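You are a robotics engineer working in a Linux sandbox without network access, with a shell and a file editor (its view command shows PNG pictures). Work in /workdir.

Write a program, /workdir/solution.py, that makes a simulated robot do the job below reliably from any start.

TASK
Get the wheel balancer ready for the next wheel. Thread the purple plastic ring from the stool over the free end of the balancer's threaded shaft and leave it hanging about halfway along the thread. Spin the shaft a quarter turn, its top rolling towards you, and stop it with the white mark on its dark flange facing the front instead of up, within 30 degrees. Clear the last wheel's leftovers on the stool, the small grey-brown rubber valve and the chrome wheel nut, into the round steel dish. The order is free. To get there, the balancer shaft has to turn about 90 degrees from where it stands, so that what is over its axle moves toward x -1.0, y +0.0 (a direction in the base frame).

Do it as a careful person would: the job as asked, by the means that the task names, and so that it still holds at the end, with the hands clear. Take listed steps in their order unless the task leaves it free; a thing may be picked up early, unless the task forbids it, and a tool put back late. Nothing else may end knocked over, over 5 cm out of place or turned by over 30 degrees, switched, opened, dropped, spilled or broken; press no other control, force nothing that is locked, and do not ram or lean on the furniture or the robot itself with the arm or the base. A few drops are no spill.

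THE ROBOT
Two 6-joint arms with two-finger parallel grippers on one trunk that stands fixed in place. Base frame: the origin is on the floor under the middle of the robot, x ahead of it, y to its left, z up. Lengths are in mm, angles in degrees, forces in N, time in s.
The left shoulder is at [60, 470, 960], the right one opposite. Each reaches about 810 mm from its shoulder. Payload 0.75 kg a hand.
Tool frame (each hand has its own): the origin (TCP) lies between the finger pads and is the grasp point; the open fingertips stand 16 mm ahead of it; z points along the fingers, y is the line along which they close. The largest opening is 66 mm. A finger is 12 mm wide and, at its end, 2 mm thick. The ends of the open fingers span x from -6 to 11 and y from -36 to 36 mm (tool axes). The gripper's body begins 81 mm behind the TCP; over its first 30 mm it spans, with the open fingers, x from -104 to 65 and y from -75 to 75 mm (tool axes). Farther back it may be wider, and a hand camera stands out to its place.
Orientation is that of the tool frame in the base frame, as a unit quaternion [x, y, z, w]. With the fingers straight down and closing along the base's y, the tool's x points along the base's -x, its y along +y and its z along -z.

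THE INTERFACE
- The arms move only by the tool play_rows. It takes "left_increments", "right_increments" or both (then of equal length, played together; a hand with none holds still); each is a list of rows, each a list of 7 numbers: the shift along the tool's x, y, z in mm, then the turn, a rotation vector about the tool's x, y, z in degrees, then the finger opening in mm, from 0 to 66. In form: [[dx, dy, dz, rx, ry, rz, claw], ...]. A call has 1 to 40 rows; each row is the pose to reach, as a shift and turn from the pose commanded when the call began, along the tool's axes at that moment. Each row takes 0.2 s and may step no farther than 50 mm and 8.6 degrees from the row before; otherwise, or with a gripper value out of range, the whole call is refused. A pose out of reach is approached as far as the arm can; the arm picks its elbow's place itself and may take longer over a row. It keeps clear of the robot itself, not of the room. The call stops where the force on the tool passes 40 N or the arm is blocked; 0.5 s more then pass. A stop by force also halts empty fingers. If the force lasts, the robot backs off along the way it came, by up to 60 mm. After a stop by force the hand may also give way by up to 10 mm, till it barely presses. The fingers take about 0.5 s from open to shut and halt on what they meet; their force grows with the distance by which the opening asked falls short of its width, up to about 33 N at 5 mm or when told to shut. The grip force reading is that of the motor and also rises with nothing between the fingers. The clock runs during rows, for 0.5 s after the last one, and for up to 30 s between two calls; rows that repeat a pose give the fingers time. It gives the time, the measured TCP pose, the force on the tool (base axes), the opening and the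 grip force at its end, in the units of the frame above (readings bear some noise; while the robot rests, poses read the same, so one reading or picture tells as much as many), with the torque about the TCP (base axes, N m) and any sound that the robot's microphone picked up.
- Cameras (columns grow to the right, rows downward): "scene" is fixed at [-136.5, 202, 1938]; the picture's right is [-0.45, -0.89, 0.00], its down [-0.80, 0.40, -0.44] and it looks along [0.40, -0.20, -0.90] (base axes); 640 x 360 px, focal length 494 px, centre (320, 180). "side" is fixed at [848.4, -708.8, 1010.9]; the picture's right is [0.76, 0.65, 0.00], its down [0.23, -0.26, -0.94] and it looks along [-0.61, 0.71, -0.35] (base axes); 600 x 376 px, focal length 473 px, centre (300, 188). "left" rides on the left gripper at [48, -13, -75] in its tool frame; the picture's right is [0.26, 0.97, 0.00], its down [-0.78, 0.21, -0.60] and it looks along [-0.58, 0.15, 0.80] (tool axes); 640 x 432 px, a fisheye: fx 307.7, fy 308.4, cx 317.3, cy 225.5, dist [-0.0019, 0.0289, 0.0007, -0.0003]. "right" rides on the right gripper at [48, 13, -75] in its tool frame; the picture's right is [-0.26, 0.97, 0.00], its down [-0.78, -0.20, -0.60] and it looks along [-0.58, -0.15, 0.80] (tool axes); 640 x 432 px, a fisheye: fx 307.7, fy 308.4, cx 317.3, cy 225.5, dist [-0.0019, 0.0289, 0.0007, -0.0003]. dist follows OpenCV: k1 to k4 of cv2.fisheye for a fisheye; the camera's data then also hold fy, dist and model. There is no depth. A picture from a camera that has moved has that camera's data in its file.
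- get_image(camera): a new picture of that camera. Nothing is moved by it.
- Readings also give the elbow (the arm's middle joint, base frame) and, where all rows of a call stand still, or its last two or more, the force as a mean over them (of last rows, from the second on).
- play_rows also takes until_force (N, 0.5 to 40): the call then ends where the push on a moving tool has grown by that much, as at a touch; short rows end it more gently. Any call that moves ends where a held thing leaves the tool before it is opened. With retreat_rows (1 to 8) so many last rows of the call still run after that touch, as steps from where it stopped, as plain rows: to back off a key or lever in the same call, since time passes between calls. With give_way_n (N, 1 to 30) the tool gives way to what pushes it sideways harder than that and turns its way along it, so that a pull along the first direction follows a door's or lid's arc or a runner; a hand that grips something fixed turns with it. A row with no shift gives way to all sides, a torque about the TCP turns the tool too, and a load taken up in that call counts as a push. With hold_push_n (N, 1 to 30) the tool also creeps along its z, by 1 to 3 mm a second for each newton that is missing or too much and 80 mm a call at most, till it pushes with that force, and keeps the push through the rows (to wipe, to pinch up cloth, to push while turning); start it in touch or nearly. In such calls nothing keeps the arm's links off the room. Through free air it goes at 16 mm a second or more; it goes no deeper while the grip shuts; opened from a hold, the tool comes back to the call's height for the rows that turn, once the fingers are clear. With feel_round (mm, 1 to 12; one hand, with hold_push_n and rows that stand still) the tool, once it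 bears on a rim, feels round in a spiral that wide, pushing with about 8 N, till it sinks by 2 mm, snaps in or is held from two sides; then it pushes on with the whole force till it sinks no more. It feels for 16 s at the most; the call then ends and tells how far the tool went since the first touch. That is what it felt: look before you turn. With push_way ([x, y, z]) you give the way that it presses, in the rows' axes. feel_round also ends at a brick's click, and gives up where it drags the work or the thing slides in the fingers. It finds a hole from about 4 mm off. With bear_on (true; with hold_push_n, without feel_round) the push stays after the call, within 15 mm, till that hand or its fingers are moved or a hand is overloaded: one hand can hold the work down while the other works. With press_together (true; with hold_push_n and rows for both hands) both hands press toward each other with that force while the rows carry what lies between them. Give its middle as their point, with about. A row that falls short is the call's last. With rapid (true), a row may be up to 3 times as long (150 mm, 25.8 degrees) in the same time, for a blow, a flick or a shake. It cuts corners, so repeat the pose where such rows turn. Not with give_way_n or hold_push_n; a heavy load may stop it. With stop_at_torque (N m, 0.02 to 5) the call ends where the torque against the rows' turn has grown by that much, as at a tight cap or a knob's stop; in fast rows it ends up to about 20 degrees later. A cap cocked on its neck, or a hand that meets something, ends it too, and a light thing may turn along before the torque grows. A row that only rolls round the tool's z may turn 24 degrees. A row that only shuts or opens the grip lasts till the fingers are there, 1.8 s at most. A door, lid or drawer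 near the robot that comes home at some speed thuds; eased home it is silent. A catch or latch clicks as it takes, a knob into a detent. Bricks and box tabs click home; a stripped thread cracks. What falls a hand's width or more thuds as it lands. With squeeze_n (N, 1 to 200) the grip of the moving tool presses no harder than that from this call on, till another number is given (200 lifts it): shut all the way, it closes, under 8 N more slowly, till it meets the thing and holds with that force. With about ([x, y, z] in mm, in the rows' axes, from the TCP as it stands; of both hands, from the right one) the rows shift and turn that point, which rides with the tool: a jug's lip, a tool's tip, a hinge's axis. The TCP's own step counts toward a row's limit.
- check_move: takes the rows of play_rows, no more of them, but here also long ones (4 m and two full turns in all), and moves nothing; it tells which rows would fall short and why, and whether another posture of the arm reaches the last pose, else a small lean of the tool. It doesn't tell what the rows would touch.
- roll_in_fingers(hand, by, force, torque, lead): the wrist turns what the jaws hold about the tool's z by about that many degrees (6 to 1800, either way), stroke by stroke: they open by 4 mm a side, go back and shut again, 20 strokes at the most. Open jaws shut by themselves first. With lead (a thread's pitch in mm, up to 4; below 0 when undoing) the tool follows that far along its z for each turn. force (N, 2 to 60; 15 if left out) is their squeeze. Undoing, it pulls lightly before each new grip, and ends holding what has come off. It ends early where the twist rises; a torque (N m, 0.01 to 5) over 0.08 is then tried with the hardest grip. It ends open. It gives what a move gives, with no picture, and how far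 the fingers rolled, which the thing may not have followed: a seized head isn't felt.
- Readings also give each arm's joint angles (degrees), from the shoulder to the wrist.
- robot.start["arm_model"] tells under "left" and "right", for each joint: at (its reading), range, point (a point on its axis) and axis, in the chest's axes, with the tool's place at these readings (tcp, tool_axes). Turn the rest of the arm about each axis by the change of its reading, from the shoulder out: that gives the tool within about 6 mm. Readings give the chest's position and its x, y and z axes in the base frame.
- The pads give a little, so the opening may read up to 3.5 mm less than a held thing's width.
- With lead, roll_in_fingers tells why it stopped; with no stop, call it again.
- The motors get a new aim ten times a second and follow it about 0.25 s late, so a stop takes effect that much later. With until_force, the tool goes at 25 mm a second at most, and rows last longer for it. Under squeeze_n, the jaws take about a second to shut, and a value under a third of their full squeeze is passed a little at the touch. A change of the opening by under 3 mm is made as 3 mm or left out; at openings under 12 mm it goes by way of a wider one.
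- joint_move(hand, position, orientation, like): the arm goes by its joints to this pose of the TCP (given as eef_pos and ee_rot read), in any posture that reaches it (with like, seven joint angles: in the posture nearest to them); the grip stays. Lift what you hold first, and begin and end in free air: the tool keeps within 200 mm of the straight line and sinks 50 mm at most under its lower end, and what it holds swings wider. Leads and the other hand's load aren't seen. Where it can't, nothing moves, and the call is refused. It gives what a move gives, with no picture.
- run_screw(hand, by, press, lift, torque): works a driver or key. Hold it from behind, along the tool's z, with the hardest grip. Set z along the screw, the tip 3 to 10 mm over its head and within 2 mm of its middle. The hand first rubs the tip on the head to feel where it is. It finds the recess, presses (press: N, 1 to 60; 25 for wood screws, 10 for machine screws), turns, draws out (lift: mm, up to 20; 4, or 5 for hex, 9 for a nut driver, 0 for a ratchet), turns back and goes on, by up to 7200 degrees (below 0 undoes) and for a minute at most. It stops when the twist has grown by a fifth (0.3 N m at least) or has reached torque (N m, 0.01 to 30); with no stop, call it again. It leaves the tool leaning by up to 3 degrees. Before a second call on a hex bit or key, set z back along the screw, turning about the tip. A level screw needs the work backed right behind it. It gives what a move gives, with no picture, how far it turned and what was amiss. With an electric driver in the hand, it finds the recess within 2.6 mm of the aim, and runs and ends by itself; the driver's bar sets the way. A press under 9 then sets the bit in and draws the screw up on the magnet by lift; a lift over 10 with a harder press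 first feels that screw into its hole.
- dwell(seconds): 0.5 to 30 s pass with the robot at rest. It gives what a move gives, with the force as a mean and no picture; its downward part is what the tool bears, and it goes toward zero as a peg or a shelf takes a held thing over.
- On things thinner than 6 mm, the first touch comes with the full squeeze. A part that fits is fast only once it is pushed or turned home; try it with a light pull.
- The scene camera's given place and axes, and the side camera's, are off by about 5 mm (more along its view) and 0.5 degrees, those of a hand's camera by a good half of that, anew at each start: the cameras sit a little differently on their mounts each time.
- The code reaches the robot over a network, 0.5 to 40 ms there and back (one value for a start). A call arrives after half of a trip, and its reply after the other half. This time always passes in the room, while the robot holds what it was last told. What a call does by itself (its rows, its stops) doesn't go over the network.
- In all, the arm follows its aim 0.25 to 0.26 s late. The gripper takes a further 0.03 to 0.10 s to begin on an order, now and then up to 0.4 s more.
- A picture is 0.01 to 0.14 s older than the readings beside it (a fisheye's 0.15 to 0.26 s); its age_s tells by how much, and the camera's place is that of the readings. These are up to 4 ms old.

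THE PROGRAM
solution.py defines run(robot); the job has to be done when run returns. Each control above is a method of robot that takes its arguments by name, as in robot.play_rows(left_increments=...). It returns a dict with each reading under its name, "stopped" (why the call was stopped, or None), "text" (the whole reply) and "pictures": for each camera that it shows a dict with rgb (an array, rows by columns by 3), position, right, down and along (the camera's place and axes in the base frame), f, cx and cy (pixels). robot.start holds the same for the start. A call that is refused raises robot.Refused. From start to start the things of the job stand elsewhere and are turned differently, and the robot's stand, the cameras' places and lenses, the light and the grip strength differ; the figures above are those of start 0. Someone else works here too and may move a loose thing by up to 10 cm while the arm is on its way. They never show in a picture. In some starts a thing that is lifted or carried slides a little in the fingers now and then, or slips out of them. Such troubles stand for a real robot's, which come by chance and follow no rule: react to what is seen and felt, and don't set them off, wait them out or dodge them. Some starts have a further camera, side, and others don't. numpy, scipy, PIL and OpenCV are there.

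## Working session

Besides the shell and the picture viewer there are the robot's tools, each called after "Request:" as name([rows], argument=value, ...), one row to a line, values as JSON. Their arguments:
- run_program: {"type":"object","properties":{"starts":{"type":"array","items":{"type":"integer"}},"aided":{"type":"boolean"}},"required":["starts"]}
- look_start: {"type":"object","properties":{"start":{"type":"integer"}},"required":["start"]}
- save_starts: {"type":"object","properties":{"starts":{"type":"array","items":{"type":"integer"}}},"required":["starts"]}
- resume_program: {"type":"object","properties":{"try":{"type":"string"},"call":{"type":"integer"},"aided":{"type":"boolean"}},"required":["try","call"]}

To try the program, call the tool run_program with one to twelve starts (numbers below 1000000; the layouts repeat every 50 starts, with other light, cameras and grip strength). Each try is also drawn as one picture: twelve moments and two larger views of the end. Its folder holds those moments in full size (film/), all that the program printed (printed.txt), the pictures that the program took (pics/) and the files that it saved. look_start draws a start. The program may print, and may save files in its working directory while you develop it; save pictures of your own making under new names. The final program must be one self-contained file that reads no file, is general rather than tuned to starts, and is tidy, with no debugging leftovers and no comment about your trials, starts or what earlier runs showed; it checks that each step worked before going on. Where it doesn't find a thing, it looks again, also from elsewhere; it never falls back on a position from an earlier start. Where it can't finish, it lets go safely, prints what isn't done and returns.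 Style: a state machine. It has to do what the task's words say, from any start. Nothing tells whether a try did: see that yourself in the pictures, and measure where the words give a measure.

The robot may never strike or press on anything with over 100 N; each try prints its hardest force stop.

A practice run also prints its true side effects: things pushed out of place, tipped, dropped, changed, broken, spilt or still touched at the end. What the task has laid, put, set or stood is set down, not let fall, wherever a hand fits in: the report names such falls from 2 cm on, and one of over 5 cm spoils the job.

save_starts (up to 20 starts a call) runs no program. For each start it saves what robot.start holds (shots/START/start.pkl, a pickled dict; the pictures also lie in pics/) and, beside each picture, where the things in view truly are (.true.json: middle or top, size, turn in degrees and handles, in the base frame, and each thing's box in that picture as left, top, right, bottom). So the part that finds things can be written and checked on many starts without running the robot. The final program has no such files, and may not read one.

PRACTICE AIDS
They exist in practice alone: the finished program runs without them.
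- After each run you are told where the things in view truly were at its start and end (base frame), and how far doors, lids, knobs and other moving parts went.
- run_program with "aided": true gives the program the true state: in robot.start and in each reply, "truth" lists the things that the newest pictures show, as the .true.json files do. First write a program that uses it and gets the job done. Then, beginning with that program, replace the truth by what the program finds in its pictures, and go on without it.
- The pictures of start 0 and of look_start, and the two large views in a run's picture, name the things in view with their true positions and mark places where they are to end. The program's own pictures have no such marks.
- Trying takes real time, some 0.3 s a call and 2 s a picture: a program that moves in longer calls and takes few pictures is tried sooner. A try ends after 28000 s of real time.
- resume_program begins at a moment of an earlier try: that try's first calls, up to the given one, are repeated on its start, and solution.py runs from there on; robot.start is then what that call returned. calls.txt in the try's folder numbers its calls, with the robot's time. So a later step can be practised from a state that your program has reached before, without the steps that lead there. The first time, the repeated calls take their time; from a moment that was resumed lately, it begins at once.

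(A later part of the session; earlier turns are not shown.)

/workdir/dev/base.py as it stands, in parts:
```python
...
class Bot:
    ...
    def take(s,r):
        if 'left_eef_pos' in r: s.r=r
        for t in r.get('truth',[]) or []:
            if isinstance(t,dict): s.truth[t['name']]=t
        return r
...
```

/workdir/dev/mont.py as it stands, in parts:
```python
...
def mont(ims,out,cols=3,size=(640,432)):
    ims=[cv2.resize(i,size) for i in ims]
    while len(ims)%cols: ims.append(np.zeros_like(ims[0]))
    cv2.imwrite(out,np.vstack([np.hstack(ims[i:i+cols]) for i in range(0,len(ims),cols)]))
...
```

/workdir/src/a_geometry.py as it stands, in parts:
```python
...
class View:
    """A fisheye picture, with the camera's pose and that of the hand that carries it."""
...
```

```bash
cd /workdir; ls; ls src dev runs; cat src/a_geometry.py
```

```text
dev
m.png
m_left.png
m_right.png
m_side.png
pics
runs
shots
solution.py
src
start0
summ.py
dev:
base.py
c1.py
e1.py
e2.py
e3.py
geo.py
kin.py
lib0.py
lib1.py
mont.py
rec.py
ring0.py

runs:
004_start0
005_start1
006_start0
007_start0

src:
a_geometry.py
b_arm.py
import copy
import enum
import itertools
from dataclasses import dataclass, field

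import cv2
import numpy as np
from scipy import ndimage
from scipy.optimize import least_squares
from scipy.spatial.transform import Rotation

# Lengths are in mm and angles in degrees.
AHEAD, LEFT, UP = np.eye(3)

# The things of the job.
STOOL_RADIUS, STOOL_HEIGHT = 164.0, 635.0
DISH_RADIUS, DISH_HEIGHT = 60.0, 50.0
NUT_RADIUS, NUT_HEIGHT = 11.0, 30.0
VALVE_RADIUS, VALVE_LENGTH = 9.0, 44.0
RING_BORE, RING_WALL, RING_LIP, RING_HEIGHT, RING_LIP_HEIGHT = 28.7, 33.6, 36.3, 9.0, 2.0
SHAFT_RADIUS, SHAFT_HEIGHT, THREAD_LENGTH, THREAD_PITCH = 18.0, 700.0, 240.0, 7.0
FLANGE_RADIUS, FLANGE_WIDTH = 88.0, 20.0

# The robot.
FINGERTIP = 16.0
WIDE_OPEN = 66.0
PLATFORM_FRONT, PLATFORM_UNDERSIDE, PLATFORM_TOP = 180.0, 780.0, 838.0


# ---------------------------------------------------------------- geometry

def norm(vector):
    return float(np.linalg.norm(vector))


def unit(vectors):
    vectors = np.asarray(vectors, float)
    return vectors / np.linalg.norm(vectors, axis=-1, keepdims=True)


def across(vector, axis):
    """The part of a vector that is square to a unit axis."""
    return vector - np.multiply.outer(vector @ axis, axis)


def turn(rotation_vector):
    return cv2.Rodrigues(np.radians(np.asarray(rotation_vector, float)))[0]


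def turn_of(matrix):
    return Rotation.from_matrix(matrix).as_rotvec(degrees=True)


def frame(z, y):
    """Axes with the given z and a y as near to the given one as can be."""
    z = unit(z)
    y = unit(across(np.asarray(y, float), z))
    return np.column_stack([np.cross(y, z), y, z])


def heading(degrees):
    angle = np.radians(degrees)
    return np.stack([np.cos(angle), np.sin(angle), np.zeros_like(angle)], axis=-1)


def at_height(point, z):
    return np.array([point[0], point[1], z])


def robust_fit(residuals, spread, scales, start=None):
    """Least squares that shrugs off outliers, each unknown having a zero-mean prior."""
    spread = np.asarray(spread, float)
    x = np.zeros(len(spread)) if start is None else start
    for scale in scales:
        def weighted(x):
            r = residuals(x) / scale
            return np.concatenate([np.sign(r) * np.sqrt(np.log1p(r * r)), x / spread])

        def slopes(x):
            base = weighted(x)
            return np.column_stack([(weighted(x + step) - base) / 0.05 for step in 0.05 * np.eye(len(x))])

        x = least_squares(weighted, x, slopes, max_nfev=15, ftol=1e-4).x
    return x


# ---------------------------------------------------------------- hand cameras

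def sample(image, pixels, outside=0.0):
    """Interpolated image values at an array of (column, row) positions."""
    shape = pixels.shape[:-1]
    grid = np.asarray(pixels, np.float32).reshape(-1, shape[-1], 2)
    values = cv2.remap(image, grid, None, cv2.INTER_LINEAR, borderValue=(outside,) * 4)
    return values.reshape(shape + image.shape[2:])


def finger_points(opening, side):
    """Points round one finger, in the tool frame."""
    sections = np.array([(16, -5, 6, 2), (-44, -11, 24, 16), (-50, -12, 29, 20), (-80, -14, 29, 22)], float)
    z = np.array([16, 10, 4, -3, -11, -20, -31, -44, -50, -62, -80.0])
    back, front, thick = (np.interp(-z, -sections[:, 0], sections[:, k]) for k in (1, 2, 3))
    return np.stack([np.column_stack([x, side * (opening / 2 + y), z])
                     for x in (back, front) for y in (0 * z, thick)], axis=1)


class View:
    """A fisheye picture, with the camera's pose and that of the hand that carries it."""

    def __init__(self, picture, tool, tool_axes, opening):
        self.rgb = np.asarray(picture["rgb"], np.float32)
        self.focal = np.array([picture["f"], picture["fy"]])
        self.centre = np.array([picture["cx"], picture["cy"]])
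        self.distortion = np.r_[np.asarray(picture["dist"], float)[::-1], 1.0]
        self.position = np.array(picture["position"], float)
        self.axes = frame(picture["along"], picture["down"])
        self.tool, self.tool_axes, self.opening = tool, tool_axes, opening

    def project(self, points):
        local = (points - self.position) @ self.axes
        radius = np.hypot(local[..., 0], local[..., 1]) + 1e-9
        angle = np.arctan2(radius, local[..., 2])
        stretch = angle * np.polyval(self.distortion, angle * angle) / radius
        return self.centre + self.focal * local[..., :2] * stretch[..., None]

    def rays(self, pixels):
        offset = (pixels - self.centre) / self.focal
        radius = np.linalg.norm(offset, axis=-1, keepdims=True) + 1e-12
        angle = radius
        for _ in range(8):
            angle = radius / np.polyval(self.distortion, angle * angle)
        return np.concatenate([np.sin(angle) * offset / radius, np.cos(angle)], axis=-1) @ self.axes.T

    def on_plane(self, pixels, z):
        rays = self.rays(pixels)
        return self.position + rays * (z - self.position[2]) / rays[..., 2:]

    def from_tool(self, points):
        return self.tool + points @ self.tool_axes.T

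    def to_tool(self, points):
        return (points - self.tool) @ self.tool_axes

    def corrected(self, rise, tilt):
        """This view with the whole hand raised, and tilted about its grasp point."""
        other, rotation = copy.copy(self), turn([*tilt, 0.0])
        other.tool = self.tool + rise * UP
        other.position = other.tool + rotation @ (self.position - self.tool)
        other.axes, other.tool_axes = rotation @ self.axes, rotation @ self.tool_axes
        return other

    def clear(self, margin=6):
        """1 where the picture shows the room, 0 on the fingers and beyond the lens's rim."""
        mask = np.zeros(self.rgb.shape[:2], np.uint8)
        cv2.circle(mask, tuple(int(v) for v in self.centre), int(1.08 * self.focal[0]), 1, -1)
        for side in (-1, 1):
            pixels = self.project(self.from_tool(finger_points(self.opening, side)))
            for upper, lower in zip(pixels, pixels[1:]):
                cv2.fillConvexPoly(mask, cv2.convexHull(np.vstack([upper, lower]).astype(np.int32)), 0)
        return cv2.erode(mask, np.ones((2 * margin + 1,) * 2, np.uint8)).astype(np.float32)
```

```bash
cd /workdir; cat src/b_arm.py; cat dev/rec.py; cat dev/c1.py
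```

```text
# ---------------------------------------------------------------- arms

class Setback(Exception):
    """A step did not work out."""


class Stopped(Setback):
    """The robot ended a move early."""


class Link:
    """The robot together with its latest readings."""

    def __init__(self, robot):
        self.robot, self.readings = robot, robot.start

    def call(self, control, **arguments):
        try:
            self.readings = getattr(self.robot, control)(**arguments)
        except self.robot.Refused as refusal:
            raise Setback(f"{control} was refused: {refusal}") from refusal
        return self.readings


class Arm:
    """One arm. Its aim leads the wanted path by what the joints' friction holds back."""

    ROWS_PER_CALL = 20

    def __init__(self, link, side):
        self.link, self.side = link, side
        start = link.robot.start
        model = start["arm_model"][side]
        chest, chest_axes = np.array(start["chest position"]), np.array(start["chest axes"])
        self.used = np.flatnonzero(np.any(model["axis"], axis=1))
        self.model_joints = np.array(model["at"])[self.used]
        self.model_axes = unit(np.array(model["axis"])[self.used] @ chest_axes)
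        self.model_points = chest + np.array(model["point"])[self.used] @ chest_axes
        self.model_tool = chest + np.array(model["tcp"]) @ chest_axes
        _, tool_y, tool_z = np.array(model["tool_axes"]) @ chest_axes
        self.model_tool_axes = frame(tool_z, tool_y)
        self.lower, self.upper = np.array(model["range"])[self.used].T
        self.shoulder = self.model_points[1]
        self.lead = {+1: np.array([0.2, 0.7, 0.5, 0.0, 0.25, 0.0]),
                     -1: np.array([-0.2, -1.5, -0.4, 0.0, -0.35, 0.0])}
        self.aim = self.position, self.axes
        self.claw = WIDE_OPEN
        self.mount_shifts = []

    def reading(self, name):
        return np.array(self.link.readings[f"{self.side}_{name}"], float)

    @property
    def position(self):
        return self.reading("eef_pos")

    @property
    def axes(self):
        return Rotation.from_quat(self.reading("ee_rot")).as_matrix()

    @property
    def opening(self):
        return float(self.reading("width"))

    @property
    def joints(self):
        return self.inverse(self.position, self.axes, self.reading("joint angles")[self.used])[0]

    def forward(self, joints):
        """The tool's pose, and its change per degree of each joint."""
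        rotation, shift, axes, points = np.eye(3), np.zeros(3), [], []
        for axis, point, angle in zip(self.model_axes, self.model_points, joints - self.model_joints):
            axes.append(rotation @ axis)
            points.append(rotation @ point + shift)
            rotation = rotation @ turn(axis * angle)
            shift = points[-1] - rotation @ point
        position = rotation @ self.model_tool + shift
        jacobian = np.hstack([np.radians(np.cross(axes, position - np.array(points))), axes]).T
        return position, rotation @ self.model_tool_axes, jacobian

    def inverse(self, position, axes, joints):
        """The joint angles for a pose, found from the given ones, and how far they miss it."""
        weights = np.array([1, 1, 1, 3, 3, 3.0])
        for _ in range(25):
            p, a, jacobian = self.forward(joints)
            error = weights * np.r_[position - p, turn_of(axes @ a.T)]
            if norm(error) < 0.1:
                break
            jacobian = weights[:, None] * jacobian
            step = np.linalg.solve(jacobian.T @ jacobian + 0.05 * np.eye(6), jacobian.T @ error)
            joints = np.clip(joints + step * min(1.0, 25 / np.abs(step).max()), self.lower, self.upper)
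        return joints, norm(error)

    def outward(self, point):
        """The level direction from the shoulder to a point."""
        return unit(across(point - self.shoulder, UP))

    def posture(self, position, axes):
        """Joint angles that reach a pose with some range to spare, or None."""
        bearing = np.cross(self.outward(self.model_tool), self.outward(position)) @ self.model_axes[0]
        joints = np.array([self.model_joints[0] + np.degrees(np.arcsin(bearing)), 40, 90, 0, 50, 0.0])
        _, reached, jacobian = self.forward(joints)
        roll = np.degrees(np.arctan2(axes[:, 1] @ -reached[:, 0], axes[:, 1] @ reached[:, 1]))
        joints[5] = np.clip(roll * np.sign(jacobian[3:, 5] @ reached[:, 2]), -170, 170)
        joints, miss = self.inverse(position, axes, joints)
        spare = np.array([5, 4, 42, 70, 5, 15])
        fits = miss < 1 and np.all(joints > self.lower + spare) and np.all(joints < self.upper - [5, 4, 15, 70, 5, 15])
        return joints if fits else None

    def follow(self, poses, hold=2, learn=True):
        """Lead the tool through poses that lie close together."""
        first = joints = turning_point = self.joints
        lead = self.inverse(*self.aim, joints)[0] - joints
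        way, aims = np.zeros(6), []
        for position, axes in poses:
            joints, miss = self.inverse(position, axes, joints)
            if miss > 8:
                raise Setback(f"the {self.side} arm cannot reach {position.round()}")
            moving = np.abs(joints - turning_point) > 0.12
            way = np.where(moving, np.sign(joints - turning_point), way)
            turning_point = np.where(moving, joints, turning_point)
            lead = np.select([way > 0, way < 0], [self.lead[+1], self.lead[-1]], lead)
            aims.append(self.forward(np.clip(joints + lead, self.lower, self.upper))[:2])
        self.play(aims + aims[-1:] * hold)
        if learn:
            reached = self.joints
            shortfall = np.clip(joints - reached, -0.6, 0.6) * [1, 1, 1, 0, 1, 0]
            for sign in (+1, -1):
                self.lead[sign] += np.where(way == sign, 0.6 * shortfall, 0)
                self.lead[sign] = sign * np.clip(sign * self.lead[sign], -0.7, 3.0)

    def play(self, aims):
        """Send aims as rows, splitting any step that is longer than a row may be."""
        steps, (position, axes) = [], self.aim
        for p, a in aims:
            twist = turn_of(axes.T @ a)
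            parts = int(max(norm(p - position) / 45, norm(twist) / 8)) + 1
            steps += [(position + (p - position) * k / parts, axes @ turn(twist * k / parts))
                      for k in range(1, parts + 1)]
            position, axes = p, a
        for start in range(0, len(steps), self.ROWS_PER_CALL):
            batch, (position, axes) = steps[start:start + self.ROWS_PER_CALL], self.aim
            rows = [[*((p - position) @ axes).tolist(), *turn_of(axes.T @ a).tolist(), self.claw] for p, a in batch]
            reply = self.link.call("play_rows", **{f"{self.side}_increments": rows})
            self.aim = batch[-1]
            if reply["stopped"]:
                self.aim = self.position, self.axes
                raise Stopped(reply["stopped"])

    def move(self, position, axes=None, pace=20.0, **options):
        """Go straight to a pose, at most `pace` mm a row."""
        start, start_axes = self.position, self.axes
        twist = np.zeros(3) if axes is None else turn_of(start_axes.T @ axes)
        shares = self.eased(max(norm(position - start) / pace, norm(twist) / 5))
        self.follow([(start + s * (position - start), start_axes @ turn(s * twist)) for s in shares], **options)

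    def swing(self, position, axes, **options):
        """Go to a pose by the joints, through free air."""
        start, end = self.joints, self.posture(position, axes)
        if end is None:
            raise Setback(f"the {self.side} arm cannot reach {position.round()}")
        shares = self.eased(max(norm(position - self.position) / 25, np.abs(end - start).max() / 6))
        self.follow([self.forward(start + s * (end - start))[:2] for s in shares], **options)

    def settle(self, position, axes, tolerance=1.5, **options):
        """Go to a pose and take out what the readings show to be left."""
        for _ in range(4):
            self.move(position, axes, **options)
            if norm(position - self.position) < tolerance:
                return

    @staticmethod
    def eased(rows):
        """Shares of a move for each row, with a gentle start and end."""
        steps = np.ones(int(rows) + 1)
        if rows > 1.5:
            steps = np.r_[0.4, steps, 0.4]
        return np.cumsum(steps) / steps.sum()

    def grip(self, opening):
        self.claw = float(opening)
        self.play([self.aim] * 4)

    def look(self):
        picture = self.link.robot.get_image(camera=self.side)["pictures"][self.side]
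        view = View(picture, self.position, self.axes, self.opening)
        if self.mount_shifts:
            view.position += view.tool_axes @ np.median(self.mount_shifts, axis=0)
        return view




# ---- development recorder
import pickle as _pickle
np.set_printoptions(precision=1, suppress=True, linewidth=170)
class Rec:
    def __init__(s, robot):
        s._r = robot; s.start = robot.start; s.Refused = robot.Refused; s.log = []; s.last = robot.start; s.tag = ''; s.truth = {}
        s.note(robot.start)
    def note(s, r):
        for t in r.get('truth') or []: s.truth[t['name']] = t
    def get_image(s, camera):
        r = s._r.get_image(camera=camera); s.note(r)
        s.log.append(dict(tag=s.tag, cam=camera, truth=dict(s.truth), seen=[t['name'] for t in r.get('truth') or []],
                          r={k: v for k, v in s.last.items() if k not in ('pictures', 'truth', 'text', 'arm_model')}))
        _pickle.dump(s.log, open('meta.pkl', 'wb'))
        return r
    def __getattr__(s, n):
        def f(**k):
            s.last = getattr(s._r, n)(**k); s.note(s.last)
            if s.last['stopped']: print('STOP', s.last['t'], s.last['stopped'])
            return s.last
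        return f
def run(robot):
    robot=Rec(robot); link=Link(robot); Ra=Arm(link,'right'); La=Arm(link,'left'); T=robot.truth
    rng=np.random.default_rng(int(abs(Ra.position[0])*10))
    X,P,_=T['balancer shaft']['pivot']; stool=np.array([X-20,P-560,635.])
    DOWN=frame(-UP,LEFT)
    def look(a,tag,p):
        robot.tag=tag; a.look(); print(tag,'err',a.position-p,'F',a.reading('wrist_force'),'J',a.joints,'lead',a.lead[1][[0,1,2,4]],a.lead[-1][[0,1,2,4]])
    p=stool+[-85,-55,390]; Ra.swing(p,DOWN); look(Ra,'overview',p)
    for name,low,w in (('chrome wheel nut',40,40),('perished snap-in valve',30,36),('purple hub ring',24,26),('steel parts dish',70,18)):
        for _ in range(200):
            c=np.array(T[name]['centre']); yaw=rng.uniform(-180,180); o=Ra.outward(c)
            lean=np.interp(norm((c-Ra.shoulder)[:2]),[200,330,500,650],[-15,0,0,30])
            if 'valve' in name: yaw=T[name]['yaw']+rng.choice([0,180])+rng.normal()*5
            A=turn(np.cross(o,UP)*lean)@frame(-UP,heading(yaw))
            if 'ring' in name: c=c-31*A[:,1]
            c=c+np.r_[rng.normal(size=2)*3,0]
            p=at_height(c,635+16+80)
            body=p+np.array([[x,y,-81] for x in(-104,65) for y in(-75,75)])@A.T
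            if Ra.posture(p,A) is not None and Ra.posture(at_height(c,670),A) is not None and body[:,0].min()>190: break
        else: print('no pose',name); continue
        Ra.claw=w; Ra.move(at_height(Ra.position,max(Ra.position[2],790)))
        Ra.swing(at_height(c,790),A); Ra.move(p,A); look(Ra,name+' high',p)
        if 'dish' in name or norm((np.array(T[name]['centre'])-c)[:2])>45: continue
        d=norm((np.array(T['steel parts dish']['centre'])-c)[:2])
        p=at_height(c,635+16+(low if d>110 else 60)); Ra.move(p,A); look(Ra,name+' low',p)
    Ra.move(at_height(Ra.position,800)); Ra.swing(stool+[-60,-100,300],DOWN)
    def thread(alpha,beta): return turn([-beta,0,0])@turn([0,-alpha,0])@DOWN
    A=turn([0,25,0])@DOWN; p=np.array([X-110,P-240,900]); La.swing(p,A); look(La,'cal',p)
    A=thread(30,0); p=np.array([X,P-150,700])-180*A[:,2]; La.swing(p,A); look(La,'gauge',p)
    La.claw=8
    A=thread(30,12); p=np.array([X,P-320,760])-40*A[:,2]; La.swing(p,A); look(La,'overtip',p)
    p=np.array([X,P-320,700])-40*A[:,2]; La.move(p,A); look(La,'attip',p)
    for k in range(3):
        p=p+[0,7,0]; La.move(p,A); print('step',La.position-p,La.reading('wrist_force'))
```

Request:
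run_program(starts=[0,1], aided=true)

```text
start 0: the program ran to its end; ended at 66 s after 40 calls; force stops 0; side effects: balancer spindle is still touched; picture: runs/008_start0/film.png
truly, at the start (base frame, mm): purple hub ring middle [322.0, -241.0, 640.0], turned 135.0 degrees; balancer shaft thread top [420.0, 90.0, 718.0], turned 0.0 degrees; balancer shaft middle [420.0, 234.0, 700.0], turned to 0.0 degrees (shut 0.0, open 360.0); perished snap-in valve middle [495.0, -376.0, 644.0], turned -169.0 degrees; top dish top [472.0, -252.0, 649.0], turned -7.0 degrees; chrome wheel nut middle [447.0, -377.0, 650.0], turned -44.0 degrees; steel parts dish middle [472.0, -252.0, 660.0], turned -7.0 degrees; balancer hood middle [716.0, 201.0, 844.0], turned to 72.0 degrees (shut 0.0, open 72.0)
truly, at the end (base frame, mm): purple hub ring middle [322.0, -241.0, 640.0], turned 135.0 degrees; balancer shaft thread top [420.0, 90.0, 718.0], turned 0.0 degrees; balancer shaft middle [420.0, 234.0, 700.0], turned to -0.0 degrees (shut 0.0, open 360.0); perished snap-in valve middle [495.0, -376.0, 644.0], turned -169.0 degrees; top dish top [472.0, -252.0, 649.0], turned -7.0 degrees; chrome wheel nut middle [447.0, -377.0, 650.0], turned -44.0 degrees; steel parts dish middle [472.0, -252.0, 660.0], turned -7.0 degrees; workshop stool middle [400.0, -300.0, 318.0], turned -90.0 degrees; balancer hood middle [716.0, 201.0, 844.0], turned to 72.0 degrees (shut 0.0, open 72.0)
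truly, parts that move: balancer shaft turns from 0 (shut) to 360 (open) degrees: 0 at the start, 0 to 0 on the way, -0 at the end; balancer hood turns from 0 (shut) to 72 (open) degrees: 72 at the start, 72 to 72 on the way, 72 at the end; distance gauge arm slides from 0 (shut) to 190 (open) mm: -0 at the start, -0 to -0 on the way, -0 at the end
overview err [-0.5 -1.2  2.1] F [13.1  4.5  3.5] J [ 24.2 -14.9 112.3  -0.1  82.4  23.9] lead [0.2 0.7 0.5 0.2] [-0.2 -1.2 -0.4 -0.3]
chrome wheel nut high err [-0.2 -0.8  0.9] F [-8.  -2.5  6.7] J [ 13.4  34.3 109.7   0.2  36.  145.1] lead [0.2 0.6 0.5 0.2] [-0.1 -1.2 -0.4 -0.3]
chrome wheel nut low err [0.7 1.  0.8] F [-11.9  -2.3   7.9] J [ 13.7  40.8 108.    0.2  31.4 145.2] lead [0.2 0.6 0.5 0.2] [-0.1 -1.2 -0.2 -0.6]
perished snap-in valve high err [ 0.7 -0.9 -0.3] F [-14.6  -2.8   6. ] J [12.1 40.5 96.5  0.2 43.5 86.3] lead [ 0.2  0.3  0.5 -0.1] [-0.1 -1.6  0.2 -1. ]
perished snap-in valve low err [-2.  -0.4  1. ] F [-13.9  -3.5   8. ] J [12.2 47.  95.9  0.3 37.1 86.2] lead [ 0.2  0.5  0.5 -0.1] [-0.1 -1.6 -0.2 -0.8]
purple hub ring high err [-0.3 -0.3 -0.2] F [-8.3 -7.   6.9] J [ 37.5  28.6 123.2  -0.7  28.3  20.5] lead [ 0.3  0.5  0.5 -0.3] [-0.1 -1.4 -0.2 -0.6]
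purple hub ring low err [ 1.4 -2.   1.5] F [-8.  -5.1  9. ] J [ 37.1  38.6 121.1  -1.   20.5  20.6] lead [ 0.3  0.7  0.5 -0.3] [-0.  -1.4 -0.2 -0.8]
steel parts dish high err [ 1.2 -2.2 -0.2] F [-13.8  -7.2   6.7] J [  27.7   43.5   89.8   -0.2   46.6 -110.3] lead [0.3 0.5 0.5 0.1] [ 0.1 -1.6 -0.4 -0.7]
cal err [1.1 0.1 0.4] F [-16.9  21.1  -2.3] J [53.3 48.1 48.5 19.9 98.4 53.7] lead [0.2 0.6 0.5 0.1] [-0.2 -1.5 -0.2 -0.3]
gauge err [-0.5  0.5  1.1] F [  6.7 -14.4  -6. ] J [ 64.6  21.  107.9 -39.8  44.4  92.1] lead [0.2 0.6 0.3 0.1] [-0.2 -1.3 -0.2 -0.2]
overtip err [ 1.6  1.6 -0.2] F [-10.9  19.3   3.4] J [ 63.5  52.2  64.3 -31.9  43.9  86.4] lead [0.2 0.7 0.3 0.1] [-0.  -1.3 -0.3 -0.1]
attip err [-1.  -0.   0.8] F [-4.3  8.5  6.2] J [ 63.8  59.1  62.8 -35.4  39.5  91.1] lead [0.2 0.7 0.3 0.1] [-0.  -1.3 -0.3 -0.2]
step [-3.1 -0.6 -6.3] [ 10.7 -24.  -11.1]
step [-1.2  1.6 -2.9] [  8.8 -21.   -9.9]
step [-0.5  1.1 -2.2] [  9.7 -19.5  -9.8]

start 1: the program ran to its end; ended at 60 s after 37 calls; force stops 0; side effects: balancer spindle is still touched; picture: runs/008_start1/film.png
truly, at the start (base frame, mm): purple hub ring middle [332.0, -222.0, 640.0], turned -27.0 degrees; balancer shaft thread top [420.0, 90.0, 718.0], turned 0.0 degrees; balancer shaft middle [420.0, 234.0, 700.0], turned to 0.0 degrees (shut 0.0, open 360.0); perished snap-in valve middle [276.0, -334.0, 644.0], turned -11.0 degrees; top dish top [466.0, -274.0, 649.0], turned -163.0 degrees; chrome wheel nut middle [322.0, -320.0, 650.0], turned -129.0 degrees; steel parts dish middle [466.0, -274.0, 660.0], turned -163.0 degrees; workshop stool middle [400.0, -300.0, 318.0], turned -90.0 degrees
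truly, at the end (base frame, mm): purple hub ring middle [332.0, -222.0, 640.0], turned -27.0 degrees; balancer shaft thread top [420.0, 90.0, 718.0], turned 0.0 degrees; balancer shaft middle [420.0, 234.0, 700.0], turned to 0.0 degrees (shut 0.0, open 360.0); perished snap-in valve middle [276.0, -334.0, 644.0], turned -11.0 degrees; top dish top [466.0, -274.0, 649.0], turned -163.0 degrees; chrome wheel nut middle [328.0, -376.0, 650.0], turned -132.0 degrees; steel parts dish middle [466.0, -274.0, 660.0], turned -163.0 degrees; workshop stool middle [400.0, -300.0, 318.0], turned -90.0 degrees; balancer hood middle [716.0, 201.0, 844.0], turned to 72.0 degrees (shut 0.0, open 72.0)
truly, parts that move: balancer shaft turns from 0 (shut) to 360 (open) degrees: 0 at the start, 0 to 0 on the way, 0 at the end; balancer hood turns from 0 (shut) to 72 (open) degrees: 72 at the start, 72 to 72 on the way, 72 at the end; distance gauge arm slides from 0 (shut) to 190 (open) mm: -0 at the start, -0 to -0 on the way, -0 at the end
overview err [-2.8 -0.6  2.6] F [13.4  3.7  2.5] J [ 24.5 -15.4 112.6  -0.2  82.4  24.3] lead [0.  0.7 0.3 0.2] [-0.2 -1.1 -0.4 -0.3]
chrome wheel nut high err [0.7 1.1 2.5] F [-7.7 -4.9  7.2] J [ 30.1  26.4 127.5  -0.4  29.5 -66.5] lead [0.1 1.  0.3 0.2] [-0.2 -1.1 -0.2 -0.5]
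perished snap-in valve high err [-0.5 -1.3 -2. ] F [-6.7 -5.1  7. ] J [ 32.1  24.7 134.9  -0.5  29.3 -44.9] lead [0.3 0.7 0.4 0.1] [-0.2 -1.2 -0.1 -0.4]
perished snap-in valve low err [-0.3 -0.8 -1.3] F [-5.1 -3.7  9. ] J [ 32.2  35.2 132.8  -0.6  20.6 -44.9] lead [0.3 0.6 0.4 0.1] [-0.2 -1.2 -0.1 -0.2]
purple hub ring high err [ 0.  -0.3  1.2] F [4.  2.1 5.8] J [ 38.   32.3 114.2  -0.5  33.6 -10.2] lead [0.2 0.6 0.4 0.1] [-0.2 -1.  -0.1 -0.3]
purple hub ring low err [ 0.2 -0.8 -0.1] F [-6.4 -5.7  8. ] J [ 38.   41.8 111.9  -0.7  26.5 -10. ] lead [0.2 0.6 0.4 0.1] [-0.2 -1.  -0.1 -0.4]
steel parts dish high err [-0.7  0.9 -0.9] F [-8.6 -4.6  6.2] J [ 26.4  40.8  95.8  -0.2  43.1 126.1] lead [0.1 0.5 0.4 0. ] [-0.1 -1.2 -0.2 -0.2]
cal err [0.5 1.1 0.4] F [-16.1  21.8  -2.4] J [53.2 47.6 49.4 20.1 97.9 53.7] lead [0.2 0.9 0.5 0.4] [-0.1 -1.5 -0.7 -0.3]
gauge err [ 0.1 -0.7  2.6] F [  6.6 -14.8  -4.7] J [ 64.5  21.  107.5 -39.1  44.6  91.4] lead [0.3 0.9 0.6 0.4] [-0.1 -1.3 -0.7 -0.3]
overtip err [-0.6 -0.8  0.1] F [-9.7 18.7  5. ] J [ 63.8  52.4  64.  -32.1  44.   86.6] lead [0.3 0.9 0.6 0.4] [-0.2 -1.3 -0.7 -0.2]
attip err [ 0.4  0.1 -1.6] F [-9.7 17.   7.6] J [ 63.7  59.5  62.6 -35.7  39.2  91.3] lead [0.3 0.8 0.6 0.4] [-0.2 -1.3 -0.7 -0.1]
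step [-2.7 -2.8 -3.6] [  9.8 -24.  -10.7]
step [-2.1  3.6 -2.4] [  7.5 -19.   -8.5]
step [-1.2  2.3 -1.9] [  8.2 -20.6  -8.6]
```

View /workdir/runs/008_start0/film.png

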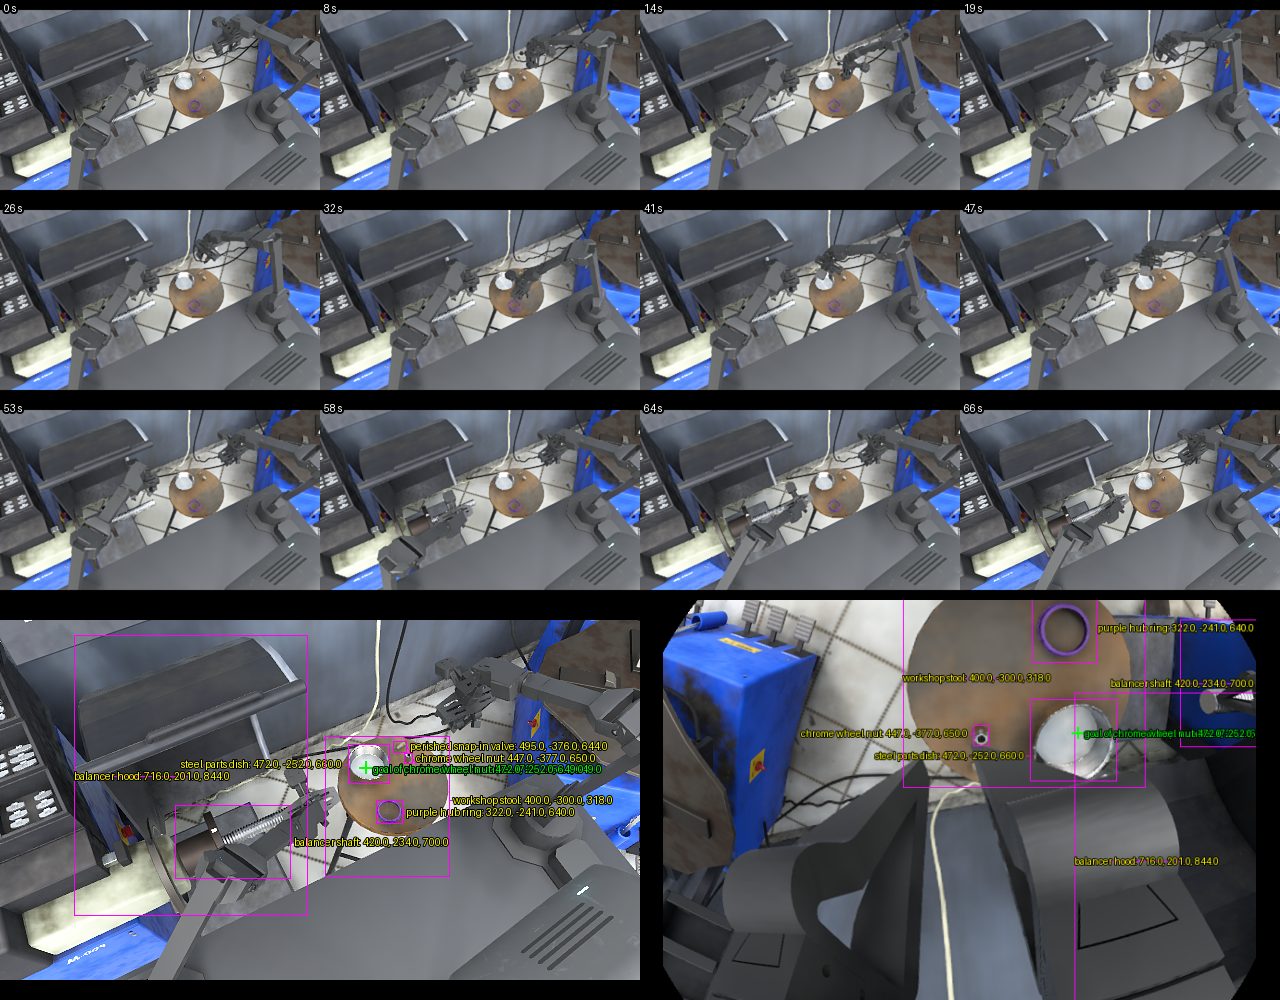

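```bash
cd /workdir; ls runs/008_start0 runs/008_start0/pics; cat dev/mont.py; cat dev/geo.py; cat dev/ring0.py
```

```text
runs/008_start0:
calls.txt
film
film.png
meta.pkl
pics
printed.txt
solution.py

runs/008_start0/pics:
000_left.json
000_left.png
000_right.json
000_right.png
000_scene.json
000_scene.png
000_side.json
000_side.png
002_right.json
002_right.png
008_right.json
008_right.png
011_right.json
011_right.png
016_right.json
016_right.png
018_right.json
018_right.png
024_right.json
024_right.png
026_right.json
026_right.png
032_right.json
032_right.png
039_left.json
039_left.png
042_left.json
042_left.png
044_left.json
044_left.png
046_left.json
046_left.png
import sys,pickle,cv2,numpy as np
def mont(ims,out,cols=3,size=(640,432)):
    ims=[cv2.resize(i,size) for i in ims]
    while len(ims)%cols: ims.append(np.zeros_like(ims[0]))
    cv2.imwrite(out,np.vstack([np.hstack(ims[i:i+cols]) for i in range(0,len(ims),cols)]))
if __name__=='__main__':
    L=pickle.load(open(sys.argv[1]+'/log.pkl','rb'))
    idx=eval(sys.argv[2]) if len(sys.argv)>2 else range(len(L))
    ims=[]
    for i in idx:
        e=L[i]; im=np.ascontiguousarray(e['pic']['rgb'][...,::-1]); cv2.putText(im,f"{i} {e['cam']} {e['tag']}",(5,im.shape[0]-10),0,.7,(0,255,255),2); ims.append(im)
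    cols=int(sys.argv[3]) if len(sys.argv)>3 else 3
    sc=float(sys.argv[4]) if len(sys.argv)>4 else 1
    mont(ims,'/workdir/m.png',cols,(int(640*sc),int(432*sc))); print(len(L))
import numpy as np, json, glob, pickle, cv2
from scipy.spatial.transform import Rotation as Rot
class Cam:
    def __init__(s,d):
        s.p=np.array(d['position'],float)
        R=np.array([d['right'],d['down'],d['along']],float).T
        u,_,vt=np.linalg.svd(R); s.R=u@vt
        s.f=d['f']; s.fy=d.get('fy',d['f']); s.cx=d['cx']; s.cy=d['cy']
        s.k=np.array(d['dist']) if d.get('model')=='fisheye' else None
        s.rgb=d.get('rgb')
    def projc(s,X):
        X=np.asarray(X,float)
        if s.k is None:
            return np.stack([s.cx+s.f*X[...,0]/X[...,2],s.cy+s.fy*X[...,1]/X[...,2]],-1)
        r=np.hypot(X[...,0],X[...,1])+1e-9
        t=np.arctan2(r,X[...,2]); t2=t*t
        td=t*(1+t2*(s.k[0]+t2*(s.k[1]+t2*(s.k[2]+t2*s.k[3]))))
        return np.stack([s.cx+s.f*td*X[...,0]/r,s.cy+s.fy*td*X[...,1]/r],-1)
    def proj(s,P): return s.projc((np.asarray(P,float)-s.p)@s.R)
    def rayc(s,uv):
        uv=np.asarray(uv,float); x=(uv[...,0]-s.cx)/s.f; y=(uv[...,1]-s.cy)/s.fy
        if s.k is None:
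            d=np.stack([x,y,np.ones_like(x)],-1); return d/np.linalg.norm(d,axis=-1,keepdims=True)
        td=np.hypot(x,y)+1e-12; t=td.copy()
        for _ in range(8):
            t2=t*t; t=td/(1+t2*(s.k[0]+t2*(s.k[1]+t2*(s.k[2]+t2*s.k[3]))))
        return np.stack([np.sin(t)*x/td,np.sin(t)*y/td,np.cos(t)],-1)
    def ray(s,uv): return s.rayc(uv)@s.R.T
    def onz(s,uv,z):
        d=s.ray(uv); return s.p+d*((z-s.p[2])/d[...,2])[...,None]
def start(i): return pickle.load(open(f'/workdir/shots/{i}/start.pkl','rb'))
def truth(i,cam=None):
    th={}
    for f in glob.glob(f'/workdir/shots/{i}/pics/000_{cam or "*"}.true.json'):
        for t in json.load(open(f))['things']: th[t['name']]=t
    return th
from scipy.optimize import least_squares
import itertools, copy
def corners(t):
    c=np.array(list(itertools.product([-.5,.5],repeat=3)))*t['size']
    return Rot.from_euler('z',t['yaw'],degrees=True).apply(c)+t['centre']
def moved(cam,x):
    c=copy.copy(cam); c.p=cam.p+x[:3]; c.R=Rot.from_rotvec(x[3:6],degrees=True).as_matrix()@cam.R; return c
def truecam(cam,things,names=('purple hub ring','chrome wheel nut','perished snap-in valve','steel parts dish')):
    T=[t for t in things if t['name'] in names and 'box' in t and t.get('tilt',0)==0]
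    def res(x):
        c=moved(cam,x); o=[]
        for t in T:
            u=c.proj(corners(t)); o+=list(np.r_[u.min(0),u.max(0)]-t['box'])
        return np.r_[o,x[:3]/50,x[3:]/20]
    r=least_squares(res,np.zeros(6),loss='soft_l1')
    return moved(cam,r.x),r.x,r.fun[:-6]
from geo import *
from scipy import ndimage as ndi
def purple(rgb):
    f=cv2.GaussianBlur(rgb.astype(np.float32),(0,0),0.8)
    r,g,b=f[...,0],f[...,1],f[...,2]
    return np.minimum(1.6*(r-g),b-g)/(r+g+b+20)
def outline(rgb,thr=0.11,minarea=60):
    p=purple(rgb); m=p>thr
    lab,n=ndi.label(m); 
    if not n: return None
    ar=ndi.sum(m,lab,range(1,n+1)); m=np.isin(lab,1+np.flatnonzero(ar>=max(minarea,.05*ar.max())))
    P=[]
    a,b=p[:,:-1],p[:,1:]; y,x=np.nonzero(m[:,:-1]!=m[:,1:]); P.append(np.c_[x+(thr-a[y,x])/(b[y,x]-a[y,x]),y])
    a,b=p[:-1],p[1:]; y,x=np.nonzero(m[:-1]!=m[1:]); P.append(np.c_[x,y+(thr-a[y,x])/(b[y,x]-a[y,x])])
    return np.vstack(P),m
def box(r,z,r0,r1,z0,z1):
    a=np.abs(r-(r0+r1)/2)-(r1-r0)/2; b=np.abs(z-(z0+z1)/2)-(z1-z0)/2
    return np.hypot(np.maximum(a,0),np.maximum(b,0))+np.minimum(np.maximum(a,b),0)
def gap(rays,c,n,D):
    ri,ro,rl,hl=D
    dc=rays@c; dn=rays@n; cn=c@n; cc=c@c
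    def sdf(t):
        z=t*dn[:,None]-cn; r=np.sqrt(np.maximum(t*t-2*t*dc[:,None]+cc-z*z,0))
        return np.minimum(box(r,z,ri,ro,-4.5,4.5),box(r,z,ri,rl,-4.5,-4.5+hl))
    t=dc[:,None]+np.arange(-38,38.1,1.5); 
    t=t[np.arange(len(t)),sdf(t).argmin(1)][:,None]+np.linspace(-1.5,1.5,31)
    return sdf(t).min(1)
```

```bash
cd /workdir; cat > dev/ds.py <<'EOF'
import sys,glob,json,pickle,os,cv2,numpy as np
sys.path.insert(0,'/workdir/dev')
from mont import mont
np.set_printoptions(precision=1, suppress=True, linewidth=190)
def source(*parts):
    import types
    m=types.ModuleType('sol'); sys.modules['sol']=m
    files=sorted(glob.glob('/workdir/src/*.py'))
    if parts: files=[f for f in files if os.path.basename(f)[0] in parts]
    for f in files: exec(compile(open(f).read(),f,'exec'),m.__dict__)
    return m
def entries(run):
    M=pickle.load(open(run+'/meta.pkl','rb'))
    F=[f for f in sorted(glob.glob(run+'/pics/*.png'),key=lambda f:int(os.path.basename(f).split('_')[0])) if not os.path.basename(f).startswith('000_')]
    for e,f in zip(M,F): e['file']=f; e['run']=os.path.basename(run)
    return M[:len(F)]
def everything(pattern,tag=None,cam=None):
    out=[]
    for p in pattern.split(','):
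      for r in sorted(glob.glob('/workdir/runs/'+p),key=lambda r:(r.split('/')[-1][:3],int(r.split('start')[-1].split('_')[0]))):
        if os.path.exists(r+'/meta.pkl'):
            out+=[e for e in entries(r) if (tag is None or any(t in e['tag'] for t in tag.split('|'))) and (cam is None or e['cam']==cam)]
    return out
def picture(e):
    d=json.load(open(e['file'][:-4]+'.json')); d['rgb']=cv2.imread(e['file'])[...,::-1].copy(); return d
def view(S,e):
    from scipy.spatial.transform import Rotation
    r=e['r']; c=e['cam']
    return S.View(picture(e),np.array(r[c+'_eef_pos'],float),Rotation.from_quat(r[c+'_ee_rot']).as_matrix(),float(r[c+'_width']))
def bgr(e,label=True):
    im=cv2.imread(e['file'])
    if label: cv2.putText(im,f"{e['run']} {os.path.basename(e['file'])[:3]} {e['tag']}",(40,425),0,.55,(0,255,255),1)
    return im
def dots(im,px,col=(0,255,0),r=0):
    for u,v in np.asarray(px).reshape(-1,2):
        if np.isfinite(u+v) and abs(u)<1e4 and abs(v)<1e4: cv2.circle(im,(int(round(u)),int(round(v))),r,col,-1)
if __name__=='__main__':
    E=everything(sys.argv[1],sys.argv[2] if len(sys.argv)>2 and sys.argv[2] else None)
    if len(sys.argv)>5: E=eval('E['+sys.argv[5]+']')
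    cols=int(sys.argv[3]) if len(sys.argv)>3 else 3; sc=float(sys.argv[4]) if len(sys.argv)>4 else 1
    mont([bgr(e) for e in E],'/workdir/m.png',cols,(int(640*sc),int(432*sc))); print(len(E))
EOF
python3 dev/ds.py '008_start0' '' 3 0.85
```

```text
12
```

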